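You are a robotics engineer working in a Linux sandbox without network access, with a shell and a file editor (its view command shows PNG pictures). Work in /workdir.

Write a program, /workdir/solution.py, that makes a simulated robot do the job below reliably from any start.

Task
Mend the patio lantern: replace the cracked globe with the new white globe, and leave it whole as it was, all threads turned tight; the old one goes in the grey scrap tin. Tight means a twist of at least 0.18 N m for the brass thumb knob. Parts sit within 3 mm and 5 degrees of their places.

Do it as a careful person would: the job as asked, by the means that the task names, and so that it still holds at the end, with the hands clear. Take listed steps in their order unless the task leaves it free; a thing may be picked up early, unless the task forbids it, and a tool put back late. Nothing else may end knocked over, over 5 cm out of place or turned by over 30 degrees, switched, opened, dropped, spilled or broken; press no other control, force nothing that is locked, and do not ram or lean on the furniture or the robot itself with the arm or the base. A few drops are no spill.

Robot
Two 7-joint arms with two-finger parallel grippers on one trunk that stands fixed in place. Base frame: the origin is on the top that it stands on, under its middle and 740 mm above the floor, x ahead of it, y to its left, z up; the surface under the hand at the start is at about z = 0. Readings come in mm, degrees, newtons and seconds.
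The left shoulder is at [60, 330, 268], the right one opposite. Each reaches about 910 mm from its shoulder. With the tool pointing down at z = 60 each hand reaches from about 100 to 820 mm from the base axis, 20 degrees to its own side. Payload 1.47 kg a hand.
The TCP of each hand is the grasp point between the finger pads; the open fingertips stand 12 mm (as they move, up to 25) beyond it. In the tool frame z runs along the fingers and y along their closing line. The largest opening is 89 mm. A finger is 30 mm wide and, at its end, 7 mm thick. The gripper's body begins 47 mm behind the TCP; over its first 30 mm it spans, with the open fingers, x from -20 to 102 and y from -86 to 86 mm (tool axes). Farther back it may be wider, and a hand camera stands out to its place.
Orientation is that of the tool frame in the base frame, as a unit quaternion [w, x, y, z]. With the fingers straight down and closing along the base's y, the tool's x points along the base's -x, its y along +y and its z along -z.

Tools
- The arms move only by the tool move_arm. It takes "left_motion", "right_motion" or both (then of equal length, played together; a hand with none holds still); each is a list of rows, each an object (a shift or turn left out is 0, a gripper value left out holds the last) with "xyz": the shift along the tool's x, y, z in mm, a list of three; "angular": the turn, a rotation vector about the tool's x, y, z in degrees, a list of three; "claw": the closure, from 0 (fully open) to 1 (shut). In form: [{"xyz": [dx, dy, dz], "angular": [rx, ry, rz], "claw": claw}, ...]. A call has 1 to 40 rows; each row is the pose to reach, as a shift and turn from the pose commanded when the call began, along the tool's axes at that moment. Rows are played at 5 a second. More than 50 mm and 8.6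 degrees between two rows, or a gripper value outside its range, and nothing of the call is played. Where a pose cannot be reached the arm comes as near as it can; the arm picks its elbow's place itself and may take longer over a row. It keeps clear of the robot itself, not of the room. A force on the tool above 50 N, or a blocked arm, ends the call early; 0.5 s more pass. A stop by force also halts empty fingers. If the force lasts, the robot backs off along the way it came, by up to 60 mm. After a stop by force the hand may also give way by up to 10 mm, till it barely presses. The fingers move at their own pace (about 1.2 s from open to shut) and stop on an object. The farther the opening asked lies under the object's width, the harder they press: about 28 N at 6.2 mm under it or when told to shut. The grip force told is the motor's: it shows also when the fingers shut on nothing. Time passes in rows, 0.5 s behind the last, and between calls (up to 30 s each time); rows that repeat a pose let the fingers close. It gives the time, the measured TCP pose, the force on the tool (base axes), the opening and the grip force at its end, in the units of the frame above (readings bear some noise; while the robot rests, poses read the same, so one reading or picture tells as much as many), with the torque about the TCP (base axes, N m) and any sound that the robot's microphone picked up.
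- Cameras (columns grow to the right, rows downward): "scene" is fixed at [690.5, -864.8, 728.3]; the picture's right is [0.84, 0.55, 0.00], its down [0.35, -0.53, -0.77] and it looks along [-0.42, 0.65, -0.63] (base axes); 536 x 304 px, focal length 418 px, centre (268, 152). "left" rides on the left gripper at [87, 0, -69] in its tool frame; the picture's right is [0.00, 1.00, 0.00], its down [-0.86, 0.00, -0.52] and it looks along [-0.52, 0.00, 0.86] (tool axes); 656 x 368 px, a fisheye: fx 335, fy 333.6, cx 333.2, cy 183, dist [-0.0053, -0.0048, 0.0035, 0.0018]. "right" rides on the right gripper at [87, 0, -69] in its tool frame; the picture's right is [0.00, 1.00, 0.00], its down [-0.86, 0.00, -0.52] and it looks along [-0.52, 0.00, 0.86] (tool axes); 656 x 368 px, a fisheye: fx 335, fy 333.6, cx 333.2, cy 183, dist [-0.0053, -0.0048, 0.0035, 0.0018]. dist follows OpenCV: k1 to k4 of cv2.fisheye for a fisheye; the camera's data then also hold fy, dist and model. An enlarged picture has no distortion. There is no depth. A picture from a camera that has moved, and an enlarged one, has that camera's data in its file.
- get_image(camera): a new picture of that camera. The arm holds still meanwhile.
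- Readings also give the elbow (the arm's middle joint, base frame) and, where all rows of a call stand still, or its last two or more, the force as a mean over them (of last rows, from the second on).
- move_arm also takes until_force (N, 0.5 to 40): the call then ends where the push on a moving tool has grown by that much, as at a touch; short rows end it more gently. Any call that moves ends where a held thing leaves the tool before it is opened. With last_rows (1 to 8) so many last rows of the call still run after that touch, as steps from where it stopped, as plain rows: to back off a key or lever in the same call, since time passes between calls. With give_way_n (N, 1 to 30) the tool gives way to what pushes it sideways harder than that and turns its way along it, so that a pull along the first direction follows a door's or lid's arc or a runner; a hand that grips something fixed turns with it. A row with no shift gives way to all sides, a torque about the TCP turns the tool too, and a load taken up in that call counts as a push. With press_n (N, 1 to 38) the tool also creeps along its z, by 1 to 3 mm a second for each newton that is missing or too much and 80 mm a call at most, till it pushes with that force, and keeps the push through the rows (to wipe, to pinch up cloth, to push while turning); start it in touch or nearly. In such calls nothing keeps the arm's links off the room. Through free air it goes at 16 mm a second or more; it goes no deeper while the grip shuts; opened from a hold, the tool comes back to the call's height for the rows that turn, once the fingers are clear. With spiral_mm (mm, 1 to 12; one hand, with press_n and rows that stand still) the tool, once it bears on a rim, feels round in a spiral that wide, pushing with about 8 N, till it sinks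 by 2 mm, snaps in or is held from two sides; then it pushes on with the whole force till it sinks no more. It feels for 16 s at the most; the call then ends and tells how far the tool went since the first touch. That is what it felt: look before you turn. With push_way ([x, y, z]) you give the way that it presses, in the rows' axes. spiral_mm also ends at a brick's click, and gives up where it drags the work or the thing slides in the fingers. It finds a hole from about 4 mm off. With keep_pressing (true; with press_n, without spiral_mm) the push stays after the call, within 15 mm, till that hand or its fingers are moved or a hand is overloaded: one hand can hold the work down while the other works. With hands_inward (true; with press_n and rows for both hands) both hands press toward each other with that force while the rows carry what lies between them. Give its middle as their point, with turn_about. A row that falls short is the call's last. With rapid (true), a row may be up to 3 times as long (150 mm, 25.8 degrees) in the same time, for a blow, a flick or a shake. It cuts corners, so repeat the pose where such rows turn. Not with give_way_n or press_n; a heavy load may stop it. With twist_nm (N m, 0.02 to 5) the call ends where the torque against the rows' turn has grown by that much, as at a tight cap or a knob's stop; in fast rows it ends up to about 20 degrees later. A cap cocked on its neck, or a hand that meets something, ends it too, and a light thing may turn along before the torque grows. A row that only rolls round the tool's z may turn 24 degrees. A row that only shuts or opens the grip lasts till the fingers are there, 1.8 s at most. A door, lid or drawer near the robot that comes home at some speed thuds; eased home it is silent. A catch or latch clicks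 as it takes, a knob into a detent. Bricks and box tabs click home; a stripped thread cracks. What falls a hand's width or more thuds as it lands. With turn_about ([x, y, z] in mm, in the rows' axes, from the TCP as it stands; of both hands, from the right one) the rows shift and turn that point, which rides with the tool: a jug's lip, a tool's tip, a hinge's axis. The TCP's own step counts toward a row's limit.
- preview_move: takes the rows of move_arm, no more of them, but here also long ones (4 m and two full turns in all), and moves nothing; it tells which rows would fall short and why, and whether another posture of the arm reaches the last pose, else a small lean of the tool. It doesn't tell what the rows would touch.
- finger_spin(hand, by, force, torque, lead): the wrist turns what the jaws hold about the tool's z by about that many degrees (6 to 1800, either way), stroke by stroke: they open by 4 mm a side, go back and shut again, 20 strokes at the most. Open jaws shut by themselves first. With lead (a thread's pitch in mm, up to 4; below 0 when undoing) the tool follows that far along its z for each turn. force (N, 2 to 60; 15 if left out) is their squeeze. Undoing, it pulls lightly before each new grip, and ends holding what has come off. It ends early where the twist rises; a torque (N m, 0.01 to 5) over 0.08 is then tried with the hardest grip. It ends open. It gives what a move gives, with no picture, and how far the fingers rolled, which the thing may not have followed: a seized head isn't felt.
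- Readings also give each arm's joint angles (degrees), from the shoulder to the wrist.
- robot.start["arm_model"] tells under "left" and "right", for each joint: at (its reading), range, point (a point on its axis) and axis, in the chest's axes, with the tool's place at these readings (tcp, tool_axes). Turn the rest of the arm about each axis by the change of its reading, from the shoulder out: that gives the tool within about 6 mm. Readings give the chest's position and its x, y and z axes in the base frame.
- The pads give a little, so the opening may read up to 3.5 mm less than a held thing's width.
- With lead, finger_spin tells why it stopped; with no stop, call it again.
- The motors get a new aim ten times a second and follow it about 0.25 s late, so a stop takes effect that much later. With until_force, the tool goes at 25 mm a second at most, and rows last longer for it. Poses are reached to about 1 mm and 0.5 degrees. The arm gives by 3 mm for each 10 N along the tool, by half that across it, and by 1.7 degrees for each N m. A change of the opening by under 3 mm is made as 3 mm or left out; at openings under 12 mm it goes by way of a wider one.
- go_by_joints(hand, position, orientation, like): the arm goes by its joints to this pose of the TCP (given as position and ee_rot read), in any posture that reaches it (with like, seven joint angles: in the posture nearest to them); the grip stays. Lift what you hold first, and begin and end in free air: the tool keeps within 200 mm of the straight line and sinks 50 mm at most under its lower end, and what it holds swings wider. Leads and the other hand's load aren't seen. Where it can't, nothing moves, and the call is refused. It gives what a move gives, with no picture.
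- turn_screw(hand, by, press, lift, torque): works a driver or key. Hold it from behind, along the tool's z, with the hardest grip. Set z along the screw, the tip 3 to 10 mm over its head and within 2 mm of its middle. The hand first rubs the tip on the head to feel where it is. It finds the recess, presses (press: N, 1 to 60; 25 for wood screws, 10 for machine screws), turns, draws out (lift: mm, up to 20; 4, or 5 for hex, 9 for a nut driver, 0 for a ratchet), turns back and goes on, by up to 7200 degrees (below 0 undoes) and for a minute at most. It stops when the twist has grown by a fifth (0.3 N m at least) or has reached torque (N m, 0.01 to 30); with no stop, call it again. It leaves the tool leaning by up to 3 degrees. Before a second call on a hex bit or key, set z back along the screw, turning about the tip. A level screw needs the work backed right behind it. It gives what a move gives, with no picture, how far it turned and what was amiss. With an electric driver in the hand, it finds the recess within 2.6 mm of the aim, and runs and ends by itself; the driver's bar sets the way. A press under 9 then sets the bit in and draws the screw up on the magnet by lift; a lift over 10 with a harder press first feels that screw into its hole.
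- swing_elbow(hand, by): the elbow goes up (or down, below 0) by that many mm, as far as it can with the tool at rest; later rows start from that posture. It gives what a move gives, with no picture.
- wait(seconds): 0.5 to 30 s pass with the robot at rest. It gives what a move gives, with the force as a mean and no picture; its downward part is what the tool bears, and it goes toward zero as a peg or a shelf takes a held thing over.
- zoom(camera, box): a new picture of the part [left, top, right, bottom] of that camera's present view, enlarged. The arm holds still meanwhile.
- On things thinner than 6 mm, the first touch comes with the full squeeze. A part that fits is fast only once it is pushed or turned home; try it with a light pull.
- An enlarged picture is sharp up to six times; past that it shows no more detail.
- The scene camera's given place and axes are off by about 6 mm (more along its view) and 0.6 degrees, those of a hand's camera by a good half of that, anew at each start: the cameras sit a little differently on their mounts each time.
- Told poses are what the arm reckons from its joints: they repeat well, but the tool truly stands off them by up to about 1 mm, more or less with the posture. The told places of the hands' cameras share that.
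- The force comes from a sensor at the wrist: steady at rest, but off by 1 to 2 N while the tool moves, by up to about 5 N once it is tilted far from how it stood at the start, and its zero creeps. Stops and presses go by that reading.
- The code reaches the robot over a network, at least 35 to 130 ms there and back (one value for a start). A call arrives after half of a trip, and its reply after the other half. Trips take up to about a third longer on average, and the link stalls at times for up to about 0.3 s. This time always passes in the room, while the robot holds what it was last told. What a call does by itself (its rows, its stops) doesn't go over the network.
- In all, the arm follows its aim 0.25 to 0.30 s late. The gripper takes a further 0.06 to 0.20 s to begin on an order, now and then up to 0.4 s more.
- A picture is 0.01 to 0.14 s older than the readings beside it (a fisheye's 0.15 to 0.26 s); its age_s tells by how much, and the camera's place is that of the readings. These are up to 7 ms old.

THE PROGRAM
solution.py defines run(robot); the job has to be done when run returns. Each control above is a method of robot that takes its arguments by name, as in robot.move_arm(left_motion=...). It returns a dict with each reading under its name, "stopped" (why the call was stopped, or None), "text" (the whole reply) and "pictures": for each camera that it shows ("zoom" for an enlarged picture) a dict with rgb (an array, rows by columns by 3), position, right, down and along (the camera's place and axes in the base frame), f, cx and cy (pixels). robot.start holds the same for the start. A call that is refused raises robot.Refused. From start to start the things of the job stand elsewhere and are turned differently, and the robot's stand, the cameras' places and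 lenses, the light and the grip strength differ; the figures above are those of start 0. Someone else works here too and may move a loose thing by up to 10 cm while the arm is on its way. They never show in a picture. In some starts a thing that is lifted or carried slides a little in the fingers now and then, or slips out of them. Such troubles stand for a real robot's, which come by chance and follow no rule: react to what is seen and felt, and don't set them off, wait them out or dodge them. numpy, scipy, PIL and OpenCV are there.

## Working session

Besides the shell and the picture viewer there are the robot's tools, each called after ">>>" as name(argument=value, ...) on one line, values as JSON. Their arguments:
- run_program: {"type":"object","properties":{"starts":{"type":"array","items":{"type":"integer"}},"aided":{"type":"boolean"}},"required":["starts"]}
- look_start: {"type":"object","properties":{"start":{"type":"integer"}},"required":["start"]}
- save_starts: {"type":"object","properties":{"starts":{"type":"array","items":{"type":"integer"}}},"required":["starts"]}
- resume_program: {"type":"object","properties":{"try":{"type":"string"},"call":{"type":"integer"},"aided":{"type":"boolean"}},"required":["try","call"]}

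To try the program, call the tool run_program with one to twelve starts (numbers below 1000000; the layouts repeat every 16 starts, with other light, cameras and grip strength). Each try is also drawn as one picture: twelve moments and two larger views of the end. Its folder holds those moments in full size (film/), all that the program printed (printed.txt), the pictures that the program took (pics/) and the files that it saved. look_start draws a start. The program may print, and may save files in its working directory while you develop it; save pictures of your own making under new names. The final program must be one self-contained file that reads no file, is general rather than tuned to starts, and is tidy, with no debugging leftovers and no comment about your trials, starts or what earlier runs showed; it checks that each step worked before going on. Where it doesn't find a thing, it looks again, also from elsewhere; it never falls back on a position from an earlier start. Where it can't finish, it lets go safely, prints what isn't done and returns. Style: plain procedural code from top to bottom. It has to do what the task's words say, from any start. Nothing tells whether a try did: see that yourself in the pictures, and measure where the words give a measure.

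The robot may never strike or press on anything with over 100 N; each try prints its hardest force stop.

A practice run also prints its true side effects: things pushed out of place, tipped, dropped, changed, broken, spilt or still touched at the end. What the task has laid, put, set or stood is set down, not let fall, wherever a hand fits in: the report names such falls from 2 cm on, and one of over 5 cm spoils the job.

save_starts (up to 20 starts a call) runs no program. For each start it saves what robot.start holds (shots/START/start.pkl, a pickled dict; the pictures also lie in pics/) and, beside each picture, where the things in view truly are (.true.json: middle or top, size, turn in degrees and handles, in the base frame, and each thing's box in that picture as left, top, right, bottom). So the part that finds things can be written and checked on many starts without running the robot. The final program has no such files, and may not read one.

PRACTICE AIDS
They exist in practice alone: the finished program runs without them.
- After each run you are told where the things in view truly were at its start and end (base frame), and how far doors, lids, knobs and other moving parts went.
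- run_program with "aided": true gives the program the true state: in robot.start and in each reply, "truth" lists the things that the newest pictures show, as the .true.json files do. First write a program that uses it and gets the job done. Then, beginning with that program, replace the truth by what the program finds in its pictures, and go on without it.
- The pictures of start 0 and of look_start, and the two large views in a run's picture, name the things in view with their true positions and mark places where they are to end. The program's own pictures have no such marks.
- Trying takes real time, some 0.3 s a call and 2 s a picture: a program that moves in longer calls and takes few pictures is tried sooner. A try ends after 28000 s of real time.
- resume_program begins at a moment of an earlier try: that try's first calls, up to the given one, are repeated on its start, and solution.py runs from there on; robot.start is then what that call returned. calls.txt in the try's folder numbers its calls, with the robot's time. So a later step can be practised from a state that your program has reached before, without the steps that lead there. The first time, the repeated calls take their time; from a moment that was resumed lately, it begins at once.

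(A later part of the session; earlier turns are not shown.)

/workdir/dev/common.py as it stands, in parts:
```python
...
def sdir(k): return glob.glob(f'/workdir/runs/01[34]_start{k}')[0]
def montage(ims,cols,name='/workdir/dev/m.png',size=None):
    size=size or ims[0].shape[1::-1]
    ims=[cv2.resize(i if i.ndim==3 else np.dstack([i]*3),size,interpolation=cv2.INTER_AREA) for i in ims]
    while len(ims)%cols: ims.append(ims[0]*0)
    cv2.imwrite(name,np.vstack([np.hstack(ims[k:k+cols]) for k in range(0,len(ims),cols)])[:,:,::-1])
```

```bash
cd /workdir && cat src/m_right.py; python3 - <<'E'
import cv2, numpy as np
ids=[164,166,168,303,305,307,310,312,334,336,338,340,342,364,366,368,370,372,390,392,394,396,398,419,422,424,426,428,445,447,449,451,454,470,472,475,477,479,496,498,500,502,504]
ims=[]
for i in ids:
    im=cv2.imread('runs/072_start8423/pics/%03d_zoom.png'%i)
    h,w=im.shape[:2]; s=190/max(h,w); im=cv2.resize(im,None,fx=s,fy=s,interpolation=cv2.INTER_AREA)
    c=np.zeros((190,190,3),np.uint8); c[:im.shape[0],:im.shape[1]]=im[:190,:190]
    cv2.putText(c,str(i),(2,14),0,0.5,(0,255,255),1); ims.append(c)
while len(ims)%8: ims.append(np.zeros((190,190,3),np.uint8))
cv2.imwrite('dev/m.png',np.vstack([np.hstack(ims[i:i+8]) for i in range(0,len(ims),8)]))
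E
```

```text
# ---------------------------------------------------------------- setting things right


def is_handy(job, name):
    """Whether a part needs no help: it is scrapped, or upright on the lantern or where the usual grip gets at it."""
    _, foot, axis = job.parts[name]
    if name == "old globe" and in_tin(job, middle_of(job.parts[name])):
        return True
    arms = job.arms if name.endswith("globe") else [job.worker]
    return lean_of(axis) < 3 and (name in parts_on_lantern(job) or best_grip(job, arms, name, foot)[0] < 9)


def square_holds(shape, foot, axis):
    """Holds of a body across its axis, near its upper end: TCPs, rotations, width, and the costs of standing it up."""
    inverted = lean_of(axis) > 125
    width, height, depth = BRIM_GRIP if inverted and shape == "hood" else GRIPS[shape][:3]
    pinch = foot + axis * (bulk(shape)[1] - height if inverted else height)
    if shape == "hood":
        slants = [145.0] if inverted else np.arange(-30.0, 46.0, 15.0)
    else:
        slants = [145.0, -125.0] if inverted else np.arange(-95.0, 96.0, 5.0)
    yaws, slants = map(np.ravel, np.meshgrid(np.arange(0.0, 360.0, 15.0), slants))
    rots = leaning(heading(axis), lean_of(axis)) @ tool_down(yaws, slants)
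    tilts, stands = resting_tilt(shape, slants)
    cost = (rots[:, 2, 1] / 0.25) ** 2 + (tilts / np.where(stands & (shape == "hood"), 12, 50)) ** 2 + 7.5 * ~stands
    cost[stands & (abs(tilts - np.mean(SWING)) > 46)] = np.inf
    along = slants / 4 * (shape == "hood" and not inverted)    # keeps the pads' corners off the hood's brim
    return pinch - depth * rots[..., 2] + along[:, None] * rots[..., 0], rots, width, cost


def askew_holds(shape, foot, axis):
    """The same for holds from any side, which only serve to get a body away from what it lies against."""
    radius, height = bulk(shape)
    yaws, tilts, offsets = map(np.ravel, np.meshgrid(np.arange(0.0, 360.0, 15.0), np.linspace(*SWING, 7), [-8, 0, 8]))
    rots = tool_down(yaws, tilts)
    tcps = middle_of((shape, foot, axis)) - 15 * rots[..., 2] + offsets[:, None] * rots[..., 0]
    extent = height * abs(rots[..., 1] @ axis) + 2 * radius * np.linalg.norm(np.cross(rots[..., 1], axis), axis=1)
    return tcps, rots, min(np.hypot(2 * radius, height), 75), np.where(extent < 78, 12 + (offsets / 6) ** 2, np.inf)


def loose_grip(job, arm, name, askew):
    """An arm's best hold of a part as it lies: cost, arm, TCP, rotation, width and whether it is askew."""
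    tcps, rots, width, cost = (askew_holds if askew else square_holds)(*job.parts[name])
    foot, opening = job.parts[name][1], min(width + 20, 89)
    lowest = floor_at(job, foot) + 2 + np.maximum(tip_drop(rots, width), tip_drop(rots, opening))
    raised = np.maximum(lowest - tcps[:, 2], 0)
    tcps += UP * raised[:, None]

    skip = [name, "tin"] if in_tin(job, foot) else group_of(job, name)
    balls, wrists = hand_balls(opening), wrap(yaw_of(rots) - azimuth_of(arm, foot))
    gap = (thing_gap(job, tcps[:, None] + balls[:, :3] @ rots.transpose(0, 2, 1), skip) - balls[:, 3]).min(1)
    cost += pose_cost(job, arm, tcps + UP * np.array([0, 50])[:, None, None], rots, opening, skip).sum(0)
    cost += 4 * np.maximum(5 - gap, 0) + (raised / 5) ** 4 + (wrists / 150) ** 2 + (tilt_of(rots) / 50) ** 2
    cost[(abs(tilt_of(rots) - 10) > 55) | (abs(wrists) > 136)] = np.inf
    k = cost.argmin()
    return cost[k] + 4 * (arm is not job.worker), arm, tcps[k], rots[k], width, askew


def edge_away(job, arm):
    """Move the hand gently aside, if that gives it more room."""
    ways = arm.aim + np.linspace(0, 45, 4)[:, None, None] * level(np.arange(0.0, 360.0, 30.0))
    cost = pose_cost(job, arm, ways, arm.aim_rot, reading(job, arm, "opening"), [arm.holds], load_balls(arm))
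    best = cost.sum(0).argmin()
    if cost[-1, best] < cost[0, best] - 1:
        move(job, arm, ways[-1, best], mm=5, until_force=3)


def take_loose(job, name):
    """Pick up a part that has fallen, is caught on the lantern or is hemmed in."""
    caught = name in parts_on_lantern(job)
    grips = [loose_grip(job, arm, name, askew) for arm in job.arms for askew in {False, not caught}]
    cost, arm, tcp, rot, width, askew = min(grips, key=lambda grip: grip[0])
    if cost > 4 * BLOCKED:
        raise Failure("there is no way to take the %s as it lies" % name)
    take_turn(job, arm)
    opening, away = min(width + 20, 89), unit(UP - rot[:, 1] * rot[2, 1])
    rise = UP * (POST_TOP + 30 - job.parts[name][1][2]) if caught else away * 35
    # The hood's brim fits the fingers only from the side.
    entry = tcp + level(yaw_of(rot)) * (38 if width == BRIM_GRIP[0] else 0)
    above = height_over(job, "base" if apart(tcp, job.parts["base"][1]) < 150 else name, rot, opening)
    travel(job, arm, entry + away * (above - tcp[2]) / away[2], rot, opening)
    for goal, mm in ((entry + away * 4, 4), (tcp + away * 2, 2)):
        if not move(job, arm, goal, mm=mm, until_force=4):
            arm.balks += [(tcp, rot)] * 2
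            raise Mishap("the fingers met something beside the " + name, "base", name)
    settle(job, arm, tcp, rot, tries=2)
    grasp(job, arm, name, width, askew)
    move(job, arm, arm.aim + rise, mm=5, until_force=8)
    check_held(job, arm)
    edge_away(job, arm)


def recover(job, name):
    """Find a thing again. A part that has fallen or sits badly in the hand is stood up, a quarter turn at a time."""
    for _ in range(6):
        if job.active.holds != name:
            if not job.active.holds:
                take_turn(job, job.worker)
            find_again(job, name)
            if name in ("tin", "base") or is_handy(job, name):
                return
            take_loose(job, name)
        if put_down(job, job.active):
            return
    raise Failure("could not stand the %s up again" % name)


def back_off(job, arm):
    """Rise clear of whatever the hand is at. It lets go first, unless it has a loose part."""
    if arm.holds == "knob" and job.risen is not None:
        arm.holds = None
    to_lantern = apart(arm.aim, job.parts["base"][1])
    if arm.holds:
        height = arm.aim[2] + max((170 if to_lantern < 110 else 45) - held_body(job, arm)[1][2], 0)
    else:
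        height = max((170 if to_lantern < 150 else 100) + tip_drop(arm.aim_rot, arm.last_open), arm.aim[2])
        set_fingers(job, arm, arm.last_open)
        if not move(job, arm, np.append(arm.aim[:2], height), mm=5, until_force=6):
            edge_away(job, arm)
    move(job, arm, np.append(arm.aim[:2], height), mm=8, stay=1)
    joints = reading(job, arm, "joint angles")
    if is_flipped(joints) or drift_of(arm, joints[None])[0][0] > 140:
        move(job, arm, np.append(arm.aim[:2], max(arm.aim[2], 330)))
        for lookout in LOOKOUTS:
            with suppress(Mishap):
                return go_by_joints(job, arm, *lookout_pose(arm, *lookout))


def attempt(job, step, *arguments):
    """Run a step; after a mishap clear up what is in doubt and run it again."""
    doubts = []
    for arm in job.arms:
        arm.balks = []
    for _ in range(10):
        try:
            while doubts:
                recover(job, doubts[0])
                # A part that has fallen off the lantern may have upset the one that is now on top.
                if doubts.pop(0) not in ("tin", *parts_on_lantern(job)):
                    doubts += parts_on_lantern(job)[1:][-1:]
            return step(job, *arguments)
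        except Mishap as mishap:
            last, *names = mishap.args
            print("trying again:", last)
            doubts = list(dict.fromkeys(names + doubts))
            back_off(job, job.active)
    raise Failure(last)
```

View /workdir/dev/m.png

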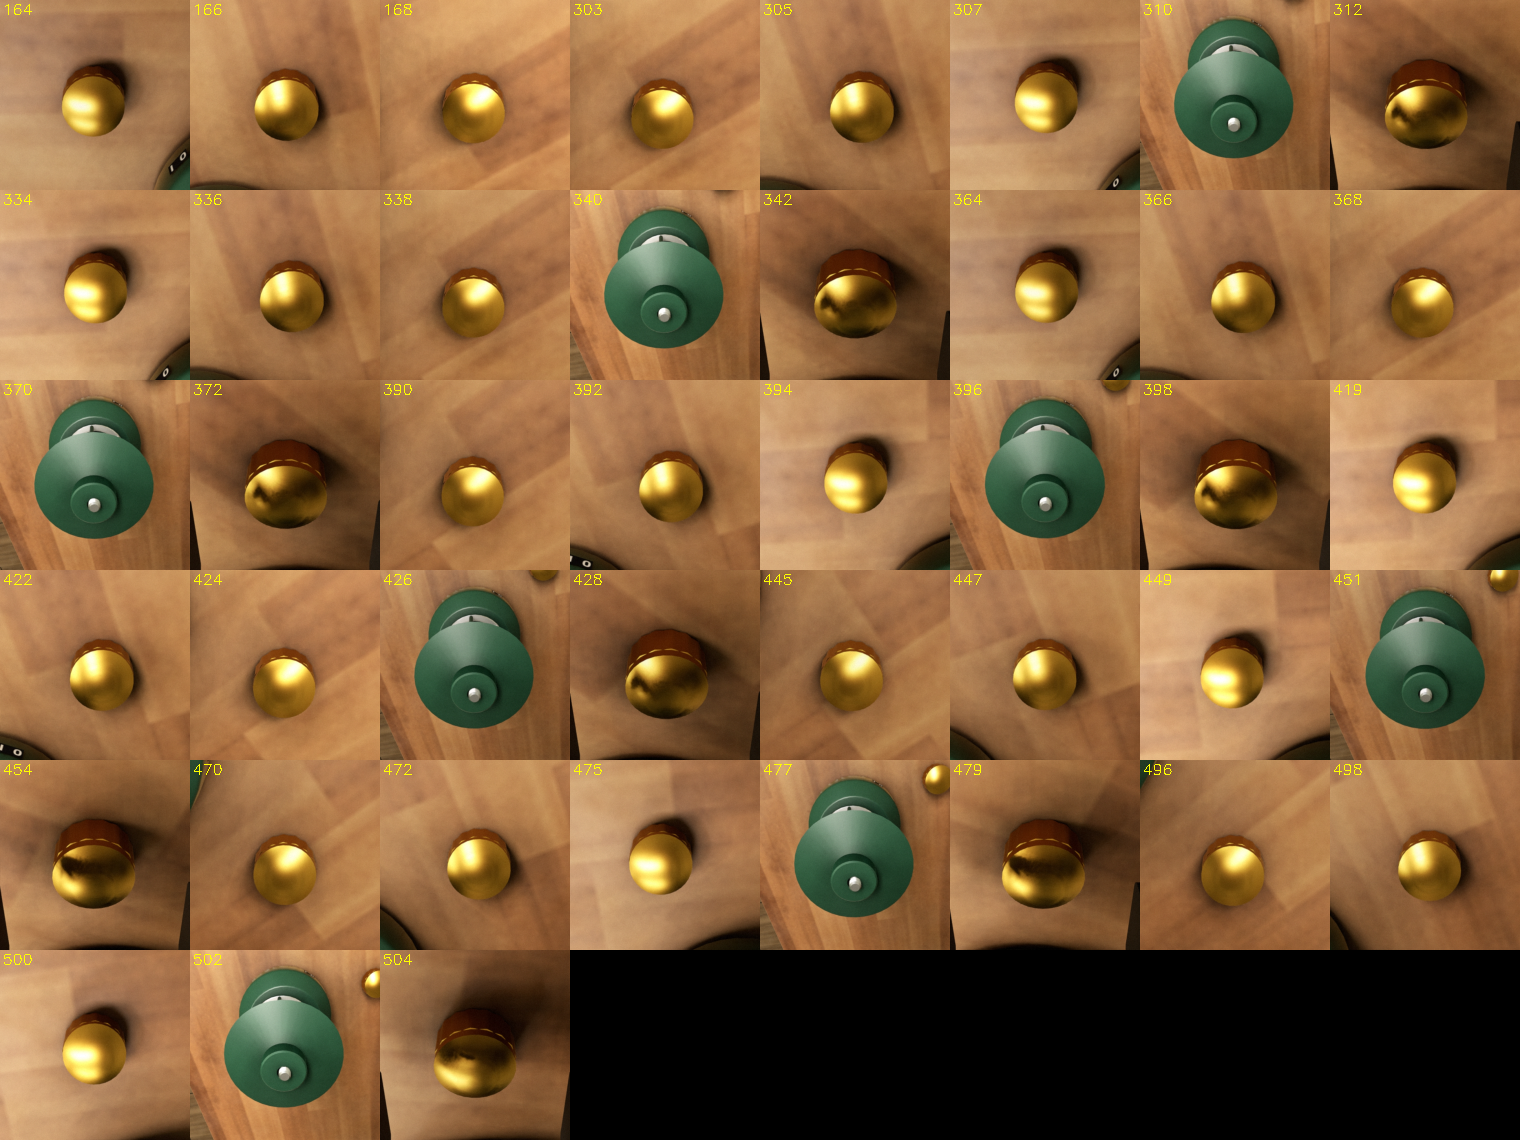

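```bash
cd /workdir && cat src/g_motion.py src/h_plan.py
```

```text
# ---------------------------------------------------------------- moving and looking
# A pose is (tcp, rot). arm.aim and arm.aim_rot follow the pose that the arm was last told.

GIVE = np.array([0.15, 0.15, 0.3])    # mm that the upright tool yields for each newton


class Mishap(Exception):
    """A step went wrong and can be tried again. Its arguments: what happened, then the things that are in doubt."""


class NoWay(Mishap):
    """The arm cannot get to a pose."""


class Failure(Exception):
    """The job cannot go on."""


def call(job, name, **arguments):
    try:
        reply = getattr(job.robot, name)(**arguments)
    except job.robot.Refused as refusal:
        raise Mishap("%s was refused: %s" % (name, refusal))
    job.now.update(reply)
    return reply


def reading(job, arm, name):
    return np.array(job.now[arm.hand + "_" + name], float)


def pose_of(job, arm):
    return reading(job, arm, "position"), from_quat(job.now[arm.hand + "_ee_rot"])


def claw_for(opening):
    return float(np.interp(opening, [0, 12.9, 26.9, 44.6, 58, 70.8, 88.8], [1, 0.85, 0.7, 0.5, 0.35, 0.2, 0]))


def line(start, end, mm, degrees=8.0):
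    """Poses on the straight way from start (left out) to end."""
    swing = Rotation.from_matrix(start[1].T @ end[1]).as_rotvec(degrees=True)
    count = int(np.ceil(max(np.linalg.norm(end[0] - start[0]) / mm, np.linalg.norm(swing) / degrees, 1)))
    return [(start[0] + (end[0] - start[0]) * f, start[1] @ turn(swing * f)) for f in np.arange(1, count + 1) / count]


def rows_for(arm, poses, opening=None):
    claw = {} if opening is None else {"claw": claw_for(opening)}
    return [{"xyz": ((tcp - arm.aim) @ arm.aim_rot).tolist(), **claw,
             "angular": Rotation.from_matrix(arm.aim_rot.T @ rot).as_rotvec(degrees=True).tolist()}
            for tcp, rot in poses]


def play(job, arm, poses, opening=None, **options):
    """Move through the poses. Tells whether the last one was reached without a stop."""
    arm.last_open = opening or arm.last_open
    for first in range(0, len(poses), 40):
        chunk = poses[first:first + 40]
        reply = call(job, "move_arm", **{arm.hand + "_motion": rows_for(arm, chunk, opening)}, **options)
        arm.aim, arm.aim_rot = chunk[-1]
        balked = "out of reach" in reply["text"] or "blocked" in (reply["stopped"] or "")
        if balked or reply["stopped"]:
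            arm.aim, arm.aim_rot = pose_of(job, arm)
            if balked and np.linalg.norm(arm.aim - poses[-1][0]) > 5:
                arm.balks += [(arm.aim, arm.aim_rot), poses[-1]]
            return False
    return True


def move(job, arm, tcp, rot=None, mm=35.0, stay=0, opening=None, **options):
    """Move straight to a pose and stay there for some rows."""
    end = np.array(tcp, float), arm.aim_rot if rot is None else rot
    return play(job, arm, line((arm.aim, arm.aim_rot), end, mm) + [end] * stay, opening, **options)


def settle(job, arm, tcp, rot=None, tries=3):
    """Come down onto a pose in free air, and again while the readings show a miss."""
    rot = arm.aim_rot if rot is None else rot
    for _ in range(tries):
        play(job, arm, line((arm.aim, arm.aim_rot), (tcp + 4 * UP, rot), 35.0) + [(tcp, rot)] * 2)
        now, now_rot = pose_of(job, arm)
        lean = Rotation.from_matrix(now_rot @ arm.aim_rot.T).as_rotvec(degrees=True)
        arm.aim, arm.aim_rot = arm.aim + 0.75 * (now - arm.aim), turn(0.75 * lean) @ arm.aim_rot
        if np.linalg.norm((now - tcp) * [1, 1, 0.5]) < 0.5:
            break
    arm.zero, arm.zero_twist = reading(job, arm, "wrist_force"), reading(job, arm, "wrist_torque")[2]


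def felt(job, arm):
    """The force on the tool, less what it read when it last settled in free air."""
    return reading(job, arm, "wrist_force") - arm.zero


def set_fingers(job, arm, opening):
    arm.last_open = opening or arm.last_open
    call(job, "move_arm", **{arm.hand + "_motion": [{"claw": claw_for(opening)}]})


def go_by_joints(job, arm, tcp, rot, joints=None):
    """Go to a pose in a given posture, or else in the natural one."""
    joints = natural_joints(arm, tcp[None], rot[None])[0][0] if joints is None else joints
    call(job, "go_by_joints", hand=arm.hand, position=tcp.tolist(), orientation=to_quat(rot), like=joints.tolist())
    arm.aim, arm.aim_rot = pose_of(job, arm)


def straighten(job, arm):
    """Swing the elbow toward its natural place as far as it will go, in steps so short that the tool hardly moves."""
    tcp, rot, before = arm.aim, arm.aim_rot, np.inf
    while True:
        joints = reading(job, arm, "joint angles")[None]
        if is_flipped(joints[0]):
            raise Mishap("the arm is in an awkward posture")
        (drift,), natural = drift_of(arm, joints)
        if not 25 < drift < before - 3:
            return
        step, before = (natural - joints) * min(25.0 / abs(natural - joints).max(), 1.0), drift
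        try:
            go_by_joints(job, arm, tcp, rot, follow(arm, joints + step, tcp[None], rot[None])[0][0])
        except Mishap:
            return


def view_from(job, picture, arm=None):
    """A picture with its camera's data, ready for measuring."""
    view = SimpleNamespace(
        at=np.array(picture["position"], float), dist=picture.get("dist"),
        axes=unit(np.array([picture[k] for k in ("right", "down", "along")])).T,
        focal=np.array([picture["f"], picture.get("fy", picture["f"])]),
        centre=np.array([picture["cx"], picture["cy"]]), rgb=picture["rgb"], hand=arm and arm.hand,
        tone=cv2.GaussianBlur(np.log(picture["rgb"].astype(np.float32) + 20), (0, 0), 1.0))
    if arm:
        view.tcp, view.rot = pose_of(job, arm)
        view.opening = float(reading(job, arm, "opening"))
        remount(view, arm.mount)
    return view


def look(job, arm):
    """A wide view from a hand's camera."""
    return view_from(job, call(job, "get_image", camera=arm.hand)["pictures"][arm.hand], arm)


def look_closely(job, arm, bodies, margin):
    """An enlarged view of the bodies with a margin round them."""
    rims = [foot + np.array(ring(bulk(shape)[0] + margin, 0, bulk(shape)[1])) @ frame_of(axis).T
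            for shape, foot, axis in bodies]
    rows, cols = job.robot.start["pictures"][arm.hand]["rgb"].shape[:2]
    pixels = np.clip(project(view_from_mount(job, arm), np.vstack(rims)), 0, [cols, rows])
    half = np.clip(np.ptp(pixels, axis=0).max() / 2, 30, rows / 2 - 1)
    middle = np.clip((pixels.min(0) + pixels.max(0)) / 2, half, [cols - half, rows - half])
    box = np.concatenate([middle - half, middle + half]).tolist()
    return view_from(job, call(job, "zoom", camera=arm.hand, box=box)["pictures"]["zoom"], arm)


def view_from_mount(job, arm):
    """Where the hand's camera now is, without a picture."""
    start = job.robot.start
    view = view_from(job, start["pictures"][arm.hand])
    tcp, rot = pose_of(job, arm)
    change = rot @ from_quat(start[arm.hand + "_ee_rot"]).T
    view.at, view.axes = tcp + change @ (view.at - start[arm.hand + "_position"]), change @ view.axes
    return view


def unfold(job):
    """Raise both hands apart, turning their cameras outward."""
    ways = {}
    for arm in job.arms:
        tcp, rot = arm.aim + [0, 0, max(420 - arm.aim[2], 10)], arm.aim_rot
        end = np.array([480.0, 230.0 * arm.side, 460.0])
        unwind = arm.side * reading(job, arm, "joint angles")[6]
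        ways[arm.hand] = [(arm.aim + (tcp - arm.aim) * f, rot) for f in np.linspace(0.2, 1, 5)]
        ways[arm.hand] += [(tcp + (end - tcp) * f, rot @ turn([0, 0, unwind * f])) for f in np.linspace(0.05, 1, 20)]
    call(job, "move_arm", **{arm.hand + "_motion": rows_for(arm, ways[arm.hand]) for arm in job.arms})
    for arm in job.arms:
        arm.aim, arm.aim_rot = pose_of(job, arm)


def roll(job, arm, degrees, step=23.0, **options):
    """Turn the tool about its own axis; positive screws in."""
    count = int(np.ceil(abs(degrees) / step))
    poses = [(arm.aim, arm.aim_rot @ turn([0, 0, degrees * (k + 1) / count])) for k in range(count)]
    return play(job, arm, poses, **options)


def wrist_of(arm):
    """How far the camera is turned from the arm's own direction; it falls as the hand screws in."""
    return wrap(yaw_of(arm.aim_rot) - azimuth_of(arm, arm.aim))

# ---------------------------------------------------------------- keeping clear

MARGIN = 25.0
WRISTS = np.arange(-135.0, 136.0, 15.0)    # turns of the camera away from the arm's own direction
FAIR = 4.0                                 # a pose that costs less needs no second thought
BLOCKED = 18.0                             # and one that costs more is not tried


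def bulk(shape):
    """Radius and height of the cylinder round a shape."""
    return np.vstack(SECTIONS[shape]).max(0)


def middle_of(body):
    shape, foot, axis = body
    return foot + axis * bulk(shape)[1] / 2


def reversed_body(body):
    shape, foot, axis = body
    return shape, foot + axis * bulk(shape)[1], -axis


def resting_body(shape, place, axis):
    """The body with this axis that has its middle over a place and its lowest point as high as that."""
    radii, heights = np.vstack(SECTIONS[shape]).T
    lowest = (heights * axis[2] - radii * np.hypot(*axis[:2])).min()
    return shape, place - axis * [1, 1, 0] * heights.max() / 2 - UP * lowest, axis


def outside(*excess):
    """Signed distance to a block, from how far points lie beyond its faces."""
    excess = np.stack(excess, -1)
    return np.linalg.norm(np.maximum(excess, 0), axis=-1) + np.minimum(excess.max(-1), 0)


def cylinder_gap(points, foot, axis, radius, height):
    z = (points - foot) @ axis
    r = np.sqrt(np.maximum(((points - foot) ** 2).sum(-1) - z * z, 0.0))
    return outside(r - radius, abs(z - height / 2) - height / 2)


def ball_gap(points, centres, radii):
    return (np.linalg.norm(points[..., None, :] - centres, axis=-1) - radii).min(-1)


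def thing_gap(job, points, skip=()):
    """Distance from points to the nearest thing on the table, or to the robot's feet and mast."""
    gaps = [cylinder_gap(points, foot, axis, *bulk(shape))
            for name, (shape, foot, axis) in job.parts.items() if name not in skip]
    gaps += [cylinder_gap(points, arm.points[1] * [1, 1, 0], UP, 62, 230) for arm in job.arms]
    gaps.append(cylinder_gap(points, np.zeros(3), UP, 62, 130))
    gaps.append(cylinder_gap(points, np.array([-15.0, 0, 100]), unit(np.array([-135.0, 0, 650])), 32, 700))
    if job.tin and "tin" not in skip:
        _, foot, way = job.tin
        local = (points - foot + 10 * UP) @ turn([0, 0, heading(way)])
        gaps.append(outside(*np.moveaxis(abs(local) - TIN, -1, 0)))
    if job.leaflet:
        foot, yaw = job.leaflet
        x, y, z = np.moveaxis((points - foot) @ turn([0, 0, yaw]), -1, 0)
        front, back, top = 0.5 * z - 0.866 * (y + 96), y + 0.147 * z - 96, z - 265
        gaps.append(outside(abs(x) - 210, np.maximum.reduce([front, back, top])) - 8)
    return np.min(gaps, axis=0)


def beyond(hull, points):
    """How far points lie outside a convex hull on the table."""
    return (points[..., :2] @ hull.equations[:, :2].T + hull.equations[:, 2]).max(-1)


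def load_balls(arm):
    """Points round both ends of the held part, in the tool frame, with radius 0."""
    if not arm.holds:
        return np.zeros((0, 4))
    shape, foot, axis = arm.grip
    radius, height = bulk(shape)
    points = foot + np.array(ring(radius, 0, height))[::2] @ frame_of(axis).T
    return np.column_stack([points, np.zeros(len(points))])


def posture_cost(job, arm, joints, opening, skip, load):
    """For postures: how near each comes to anything, to a joint's end, or to a straight elbow or wrist. 0 is best."""
    _, _, tcp, rot = forward(arm, joints)
    links, link_radii = link_balls(arm, joints)
    local = np.vstack([load, hand_balls(opening)])
    hand = tcp[:, None] + local[:, :3] @ rot.transpose(0, 2, 1)
    centres, radii = np.hstack([hand, links[:, 6:]]), np.append(local[:, 3], link_radii[6:])

    other = next(a for a in job.arms if a is not arm)
    other_links, other_radii = link_balls(other, reading(job, other, "joint angles")[None])
    other_hand = hand_balls(89.0)
    other_centres = np.vstack([other_links[0], other.aim + other_hand[:, :3] @ other.aim_rot.T])
    to_other = ball_gap(centres, other_centres, np.append(other_radii, other_hand[:, 3]))
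    # The load and the fingers may come lower than the rest.
    to_table = centres[..., 2] + np.repeat([5, 40, 0], [len(load), 8, len(radii) - len(load) - 8])
    gap = np.min([thing_gap(job, centres, skip), to_other, to_table, -beyond(job.room, centres)], axis=0)
    own = ball_gap(hand, links[:, None, :7], link_radii[:7]) - local[:, 3]
    gap = np.minimum((gap - radii).min(1), own.min(1))

    slack = np.minimum(joints - arm.limits[:, 0], arm.limits[:, 1] - joints).min(1)
    excess = [(MARGIN - gap) / 10, (10 - slack) / 5,
              (65 - joints[:, 3]) / 20, (abs(joints[:, 4]) - 90) / 10, (15 - joints[:, 5]) / 5]
    return (np.maximum(excess, 0) ** 2).sum(0)


def pose_cost(job, arm, tcp, rot, opening, skip=(), load=np.zeros((0, 4))):
    """The cost of an array of poses in their natural postures. Those near one at which the arm has balked cost more."""
    shape = tcp.shape[:-1]
    joints, miss = natural_joints(arm, tcp.reshape(-1, 3), np.broadcast_to(rot, shape + (3, 3)).reshape(-1, 3, 3))
    swung = np.maximum(abs(joints[:, 2]) - 30, 0) / 15
    cost = (posture_cost(job, arm, joints, opening, skip, load) + (miss / 2) ** 2 + swung ** 2).reshape(shape)
    for place, way in arm.balks:
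        cost += 3 * np.exp(-(np.linalg.norm(tcp - place, axis=-1) / 60) ** 2 - 8 * (3 - (rot * way).sum((-1, -2))))
    return cost


def azimuth_of(arm, point):
    return heading(point - arm.points[1])


def reach_to(arm, point):
    return apart(point, arm.points[1])


def cheapest_way(cost, start, end):
    """The cheapest chain of neighbouring cells from start to end."""
    total = np.full(cost.shape, np.inf)
    total[start] = 0.0
    for _ in range(2 * sum(cost.shape)):
        total = np.minimum(total, minimum_filter(total, 3, mode="nearest") + cost)
    way = [end]
    while way[-1] != start:
        corner = np.maximum(np.array(way[-1]) - 1, 0)
        around = total[tuple(slice(low, cell + 2) for low, cell in zip(corner, way[-1]))]
        way.append(tuple(corner + np.unravel_index(around.argmin(), around.shape)))
    return tuple(np.array(way[::-1]).T)


def route_through(job, arm, corners, tcp, rot, opening):
    """The cost and poses of the best way through corners (azimuth, radius, wrist, tilt); it may rise, sink and bend."""
    steps = [corners[0]]
    for a, b in zip(corners, corners[1:]):
        length = np.hypot(np.radians(b[0] - a[0]) * max(a[1], b[1]), b[1] - a[1])
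        steps += [*np.linspace(a, b, int(max(length / 30, *abs(b - a)[2:] / 12)) + 3)[1:]]
    azimuth, radius, wrist, tilt = np.array(steps).T[..., None, None]
    bends = np.arange(-3, 4)[:, None] * min(4.0 * len(steps), 50.0)
    bulge = np.sin(np.linspace(0, np.pi, len(steps)))[:, None, None]
    load = load_balls(arm)
    clearance = TIN[2] + 10 if arm.holds == "old globe" else 22
    floor = min(arm.aim[2], tcp[2], (clearance - load[:, :3] @ rot[2]).max() if arm.holds else np.inf)
    heights = np.unique([*np.arange(floor, 520, 25.0), arm.aim[2], tcp[2]])
    places = arm.points[1] * [1, 1, 0] + level(azimuth) * (radius + bends * bulge)[..., None] + UP * heights[:, None]
    rots = tool_down(azimuth + wrist, tilt)
    cost = pose_cost(job, arm, places, rots, opening, [arm.holds], load) + 0.02 + 0.0004 * abs(bends)
    cost += 0.0008 * heights if arm.holds else 0.01 * np.maximum(115 - heights, 0)
    first, last = np.searchsorted(heights, [arm.aim[2], tcp[2]])
    way = cheapest_way(cost, (0, 3, first), (len(steps) - 1, 3, last))

    points = np.vstack([arm.aim, places[way], tcp])
    points = (points[:-2] + 4 * points[1:-1] + points[2:]) / 6
    poses = [(arm.aim, arm.aim_rot), *zip(points[1:-1], rots[way[0][1:-1], 0, 0]), (tcp, rot)]
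    return float(cost[way].sum()), [pose for a, b in zip(poses, poses[1:]) for pose in line(a, b, 45.0)]


def route(job, arm, tcp, rot, opening):
    """Poses that lead round the shoulder to a pose, clear of things: low with a load, else above all loose parts."""
    first, last = (np.array([azimuth_of(arm, p), reach_to(arm, p), wrap(yaw_of(r) - azimuth_of(arm, p)), tilt_of(r)])
                   for p, r in ((arm.aim, arm.aim_rot), (tcp, rot)))
    plans = [[first, last]]
    if max(first[3], last[3]) > 10:    # with the tool upright on the way
        plans.append([first, first * [1, 1, 1, 0], last * [1, 1, 1, 0], last])
    if arm.holds and abs(first[2] - last[2]) > 30:    # turning at the lower end
        low, high = (first, last) if arm.aim[2] < tcp[2] else (last, first)
        plans.append([first, np.append(low[:2], high[2:]), last])
    _, poses = min((route_through(job, arm, corners, tcp, rot, opening) for corners in plans), key=lambda way: way[0])
    tcps, rots = map(np.array, zip((arm.aim, arm.aim_rot), *poses))
    cost = pose_cost(job, arm, tcps, rots, opening, [arm.holds], load_balls(arm))
    if cost.max() > max(BLOCKED, cost[0] + FAIR):
        raise NoWay("there is no clear way for the arm")
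    return poses


def parts_on_lantern(job):
    return [name for name, (_, foot, _) in job.parts.items()
            if apart(foot, job.parts["base"][1]) < ON_POST and all(arm.holds != name for arm in job.arms)]


def slant_of(arm):
    """The tool's tilt at which the held part is upright."""
    return np.degrees(np.arctan2(arm.grip[2][0], -arm.grip[2][2]))


def stances(job, arm, name, foot):
    """For each tilt that the part allows: the cost and best rotation to hold it standing at foot and to lift it."""
    width, height, depth, tilts = GRIPS[PARTS[name][0]]
    skip, rise = [name, "tin"] if foot[2] > 2 else [name], 60.0
    if foot[2] > 30:
        skip, rise = parts_on_lantern(job) + [name], POST_TOP + 12 - foot[2]
    if arm.holds:
        tilts = [slant_of(arm)]
    tilts = np.array(tilts, float)[:, None]
    rots = tool_down(azimuth_of(arm, foot) + WRISTS, tilts)
    tcps = foot + UP * (height + np.array([0, rise])[:, None, None, None]) - depth * rots[..., 2]
    cost = pose_cost(job, arm, tcps, rots, min(width + 30, 89), skip).sum(0) + (WRISTS / 150) ** 2 + (tilts / 40) ** 2
    return cost.min(1), rots[np.arange(len(rots)), cost.argmin(1)]


def best_grip(job, arms, name, *feet):
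    """The cheapest way for one of the arms to hold a part at all these places: cost, arm and rotations."""
    choices = []
    for arm in arms:
        costs, rots = zip(*(stances(job, arm, name, foot) for foot in feet))
        k = np.sum(costs, axis=0).argmin()
        choices.append((float(np.sum(costs, axis=0)[k]), arm, [r[k] for r in rots]))
    return min(choices, key=lambda choice: choice[0])


def free_swing(job, arm):
    """The best range of WRISTS for turning the knob, wide yet clear of things, and its cost."""
    foot = job.parts["base"][1]
    tcps = foot + UP * np.array([168.0, 185.0])[:, None, None] + np.zeros((len(WRISTS), 3))
    cost = pose_cost(job, arm, tcps, tool_down(azimuth_of(arm, foot) + WRISTS), 45.0, parts_on_lantern(job)).max(0)
    cost = np.maximum(cost, cost.min() + 1)
    swings = [(WRISTS[low], WRISTS[high], cost[low:high + 1].max() - (WRISTS[high] - WRISTS[low]) / 60)
              for high in range(len(WRISTS)) for low in range(high - 2)]
    return min(swings, key=lambda swing: swing[2])


def free_spots(job, name, *near):
    """Places on the table where a part can stand well apart from the rest, the handiest first."""
    spots = np.dstack([GRID, np.zeros(GRID.shape[:2])])[::4, ::4][job.table[::4, ::4]]
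    gap = thing_gap(job, spots + UP * 20, [name]) - bulk(PARTS[name][0])[0]
    way = sum(apart(spots, point) for point in near) / len(near)
    reach = reach_to(job.worker, spots)
    order = np.argsort(way + 6 * np.maximum(60 - gap, 0) + 20 * np.maximum(abs(reach - 450) - 175, 0))
    chosen = []
    for spot in spots[order][gap[order] > 30]:
        if len(chosen) < 20 and all(np.linalg.norm(spot - other) > 50 for other in chosen):
            chosen.append(spot)
    if not chosen:
        raise Failure("there is no free spot for the " + name)
    return chosen
```

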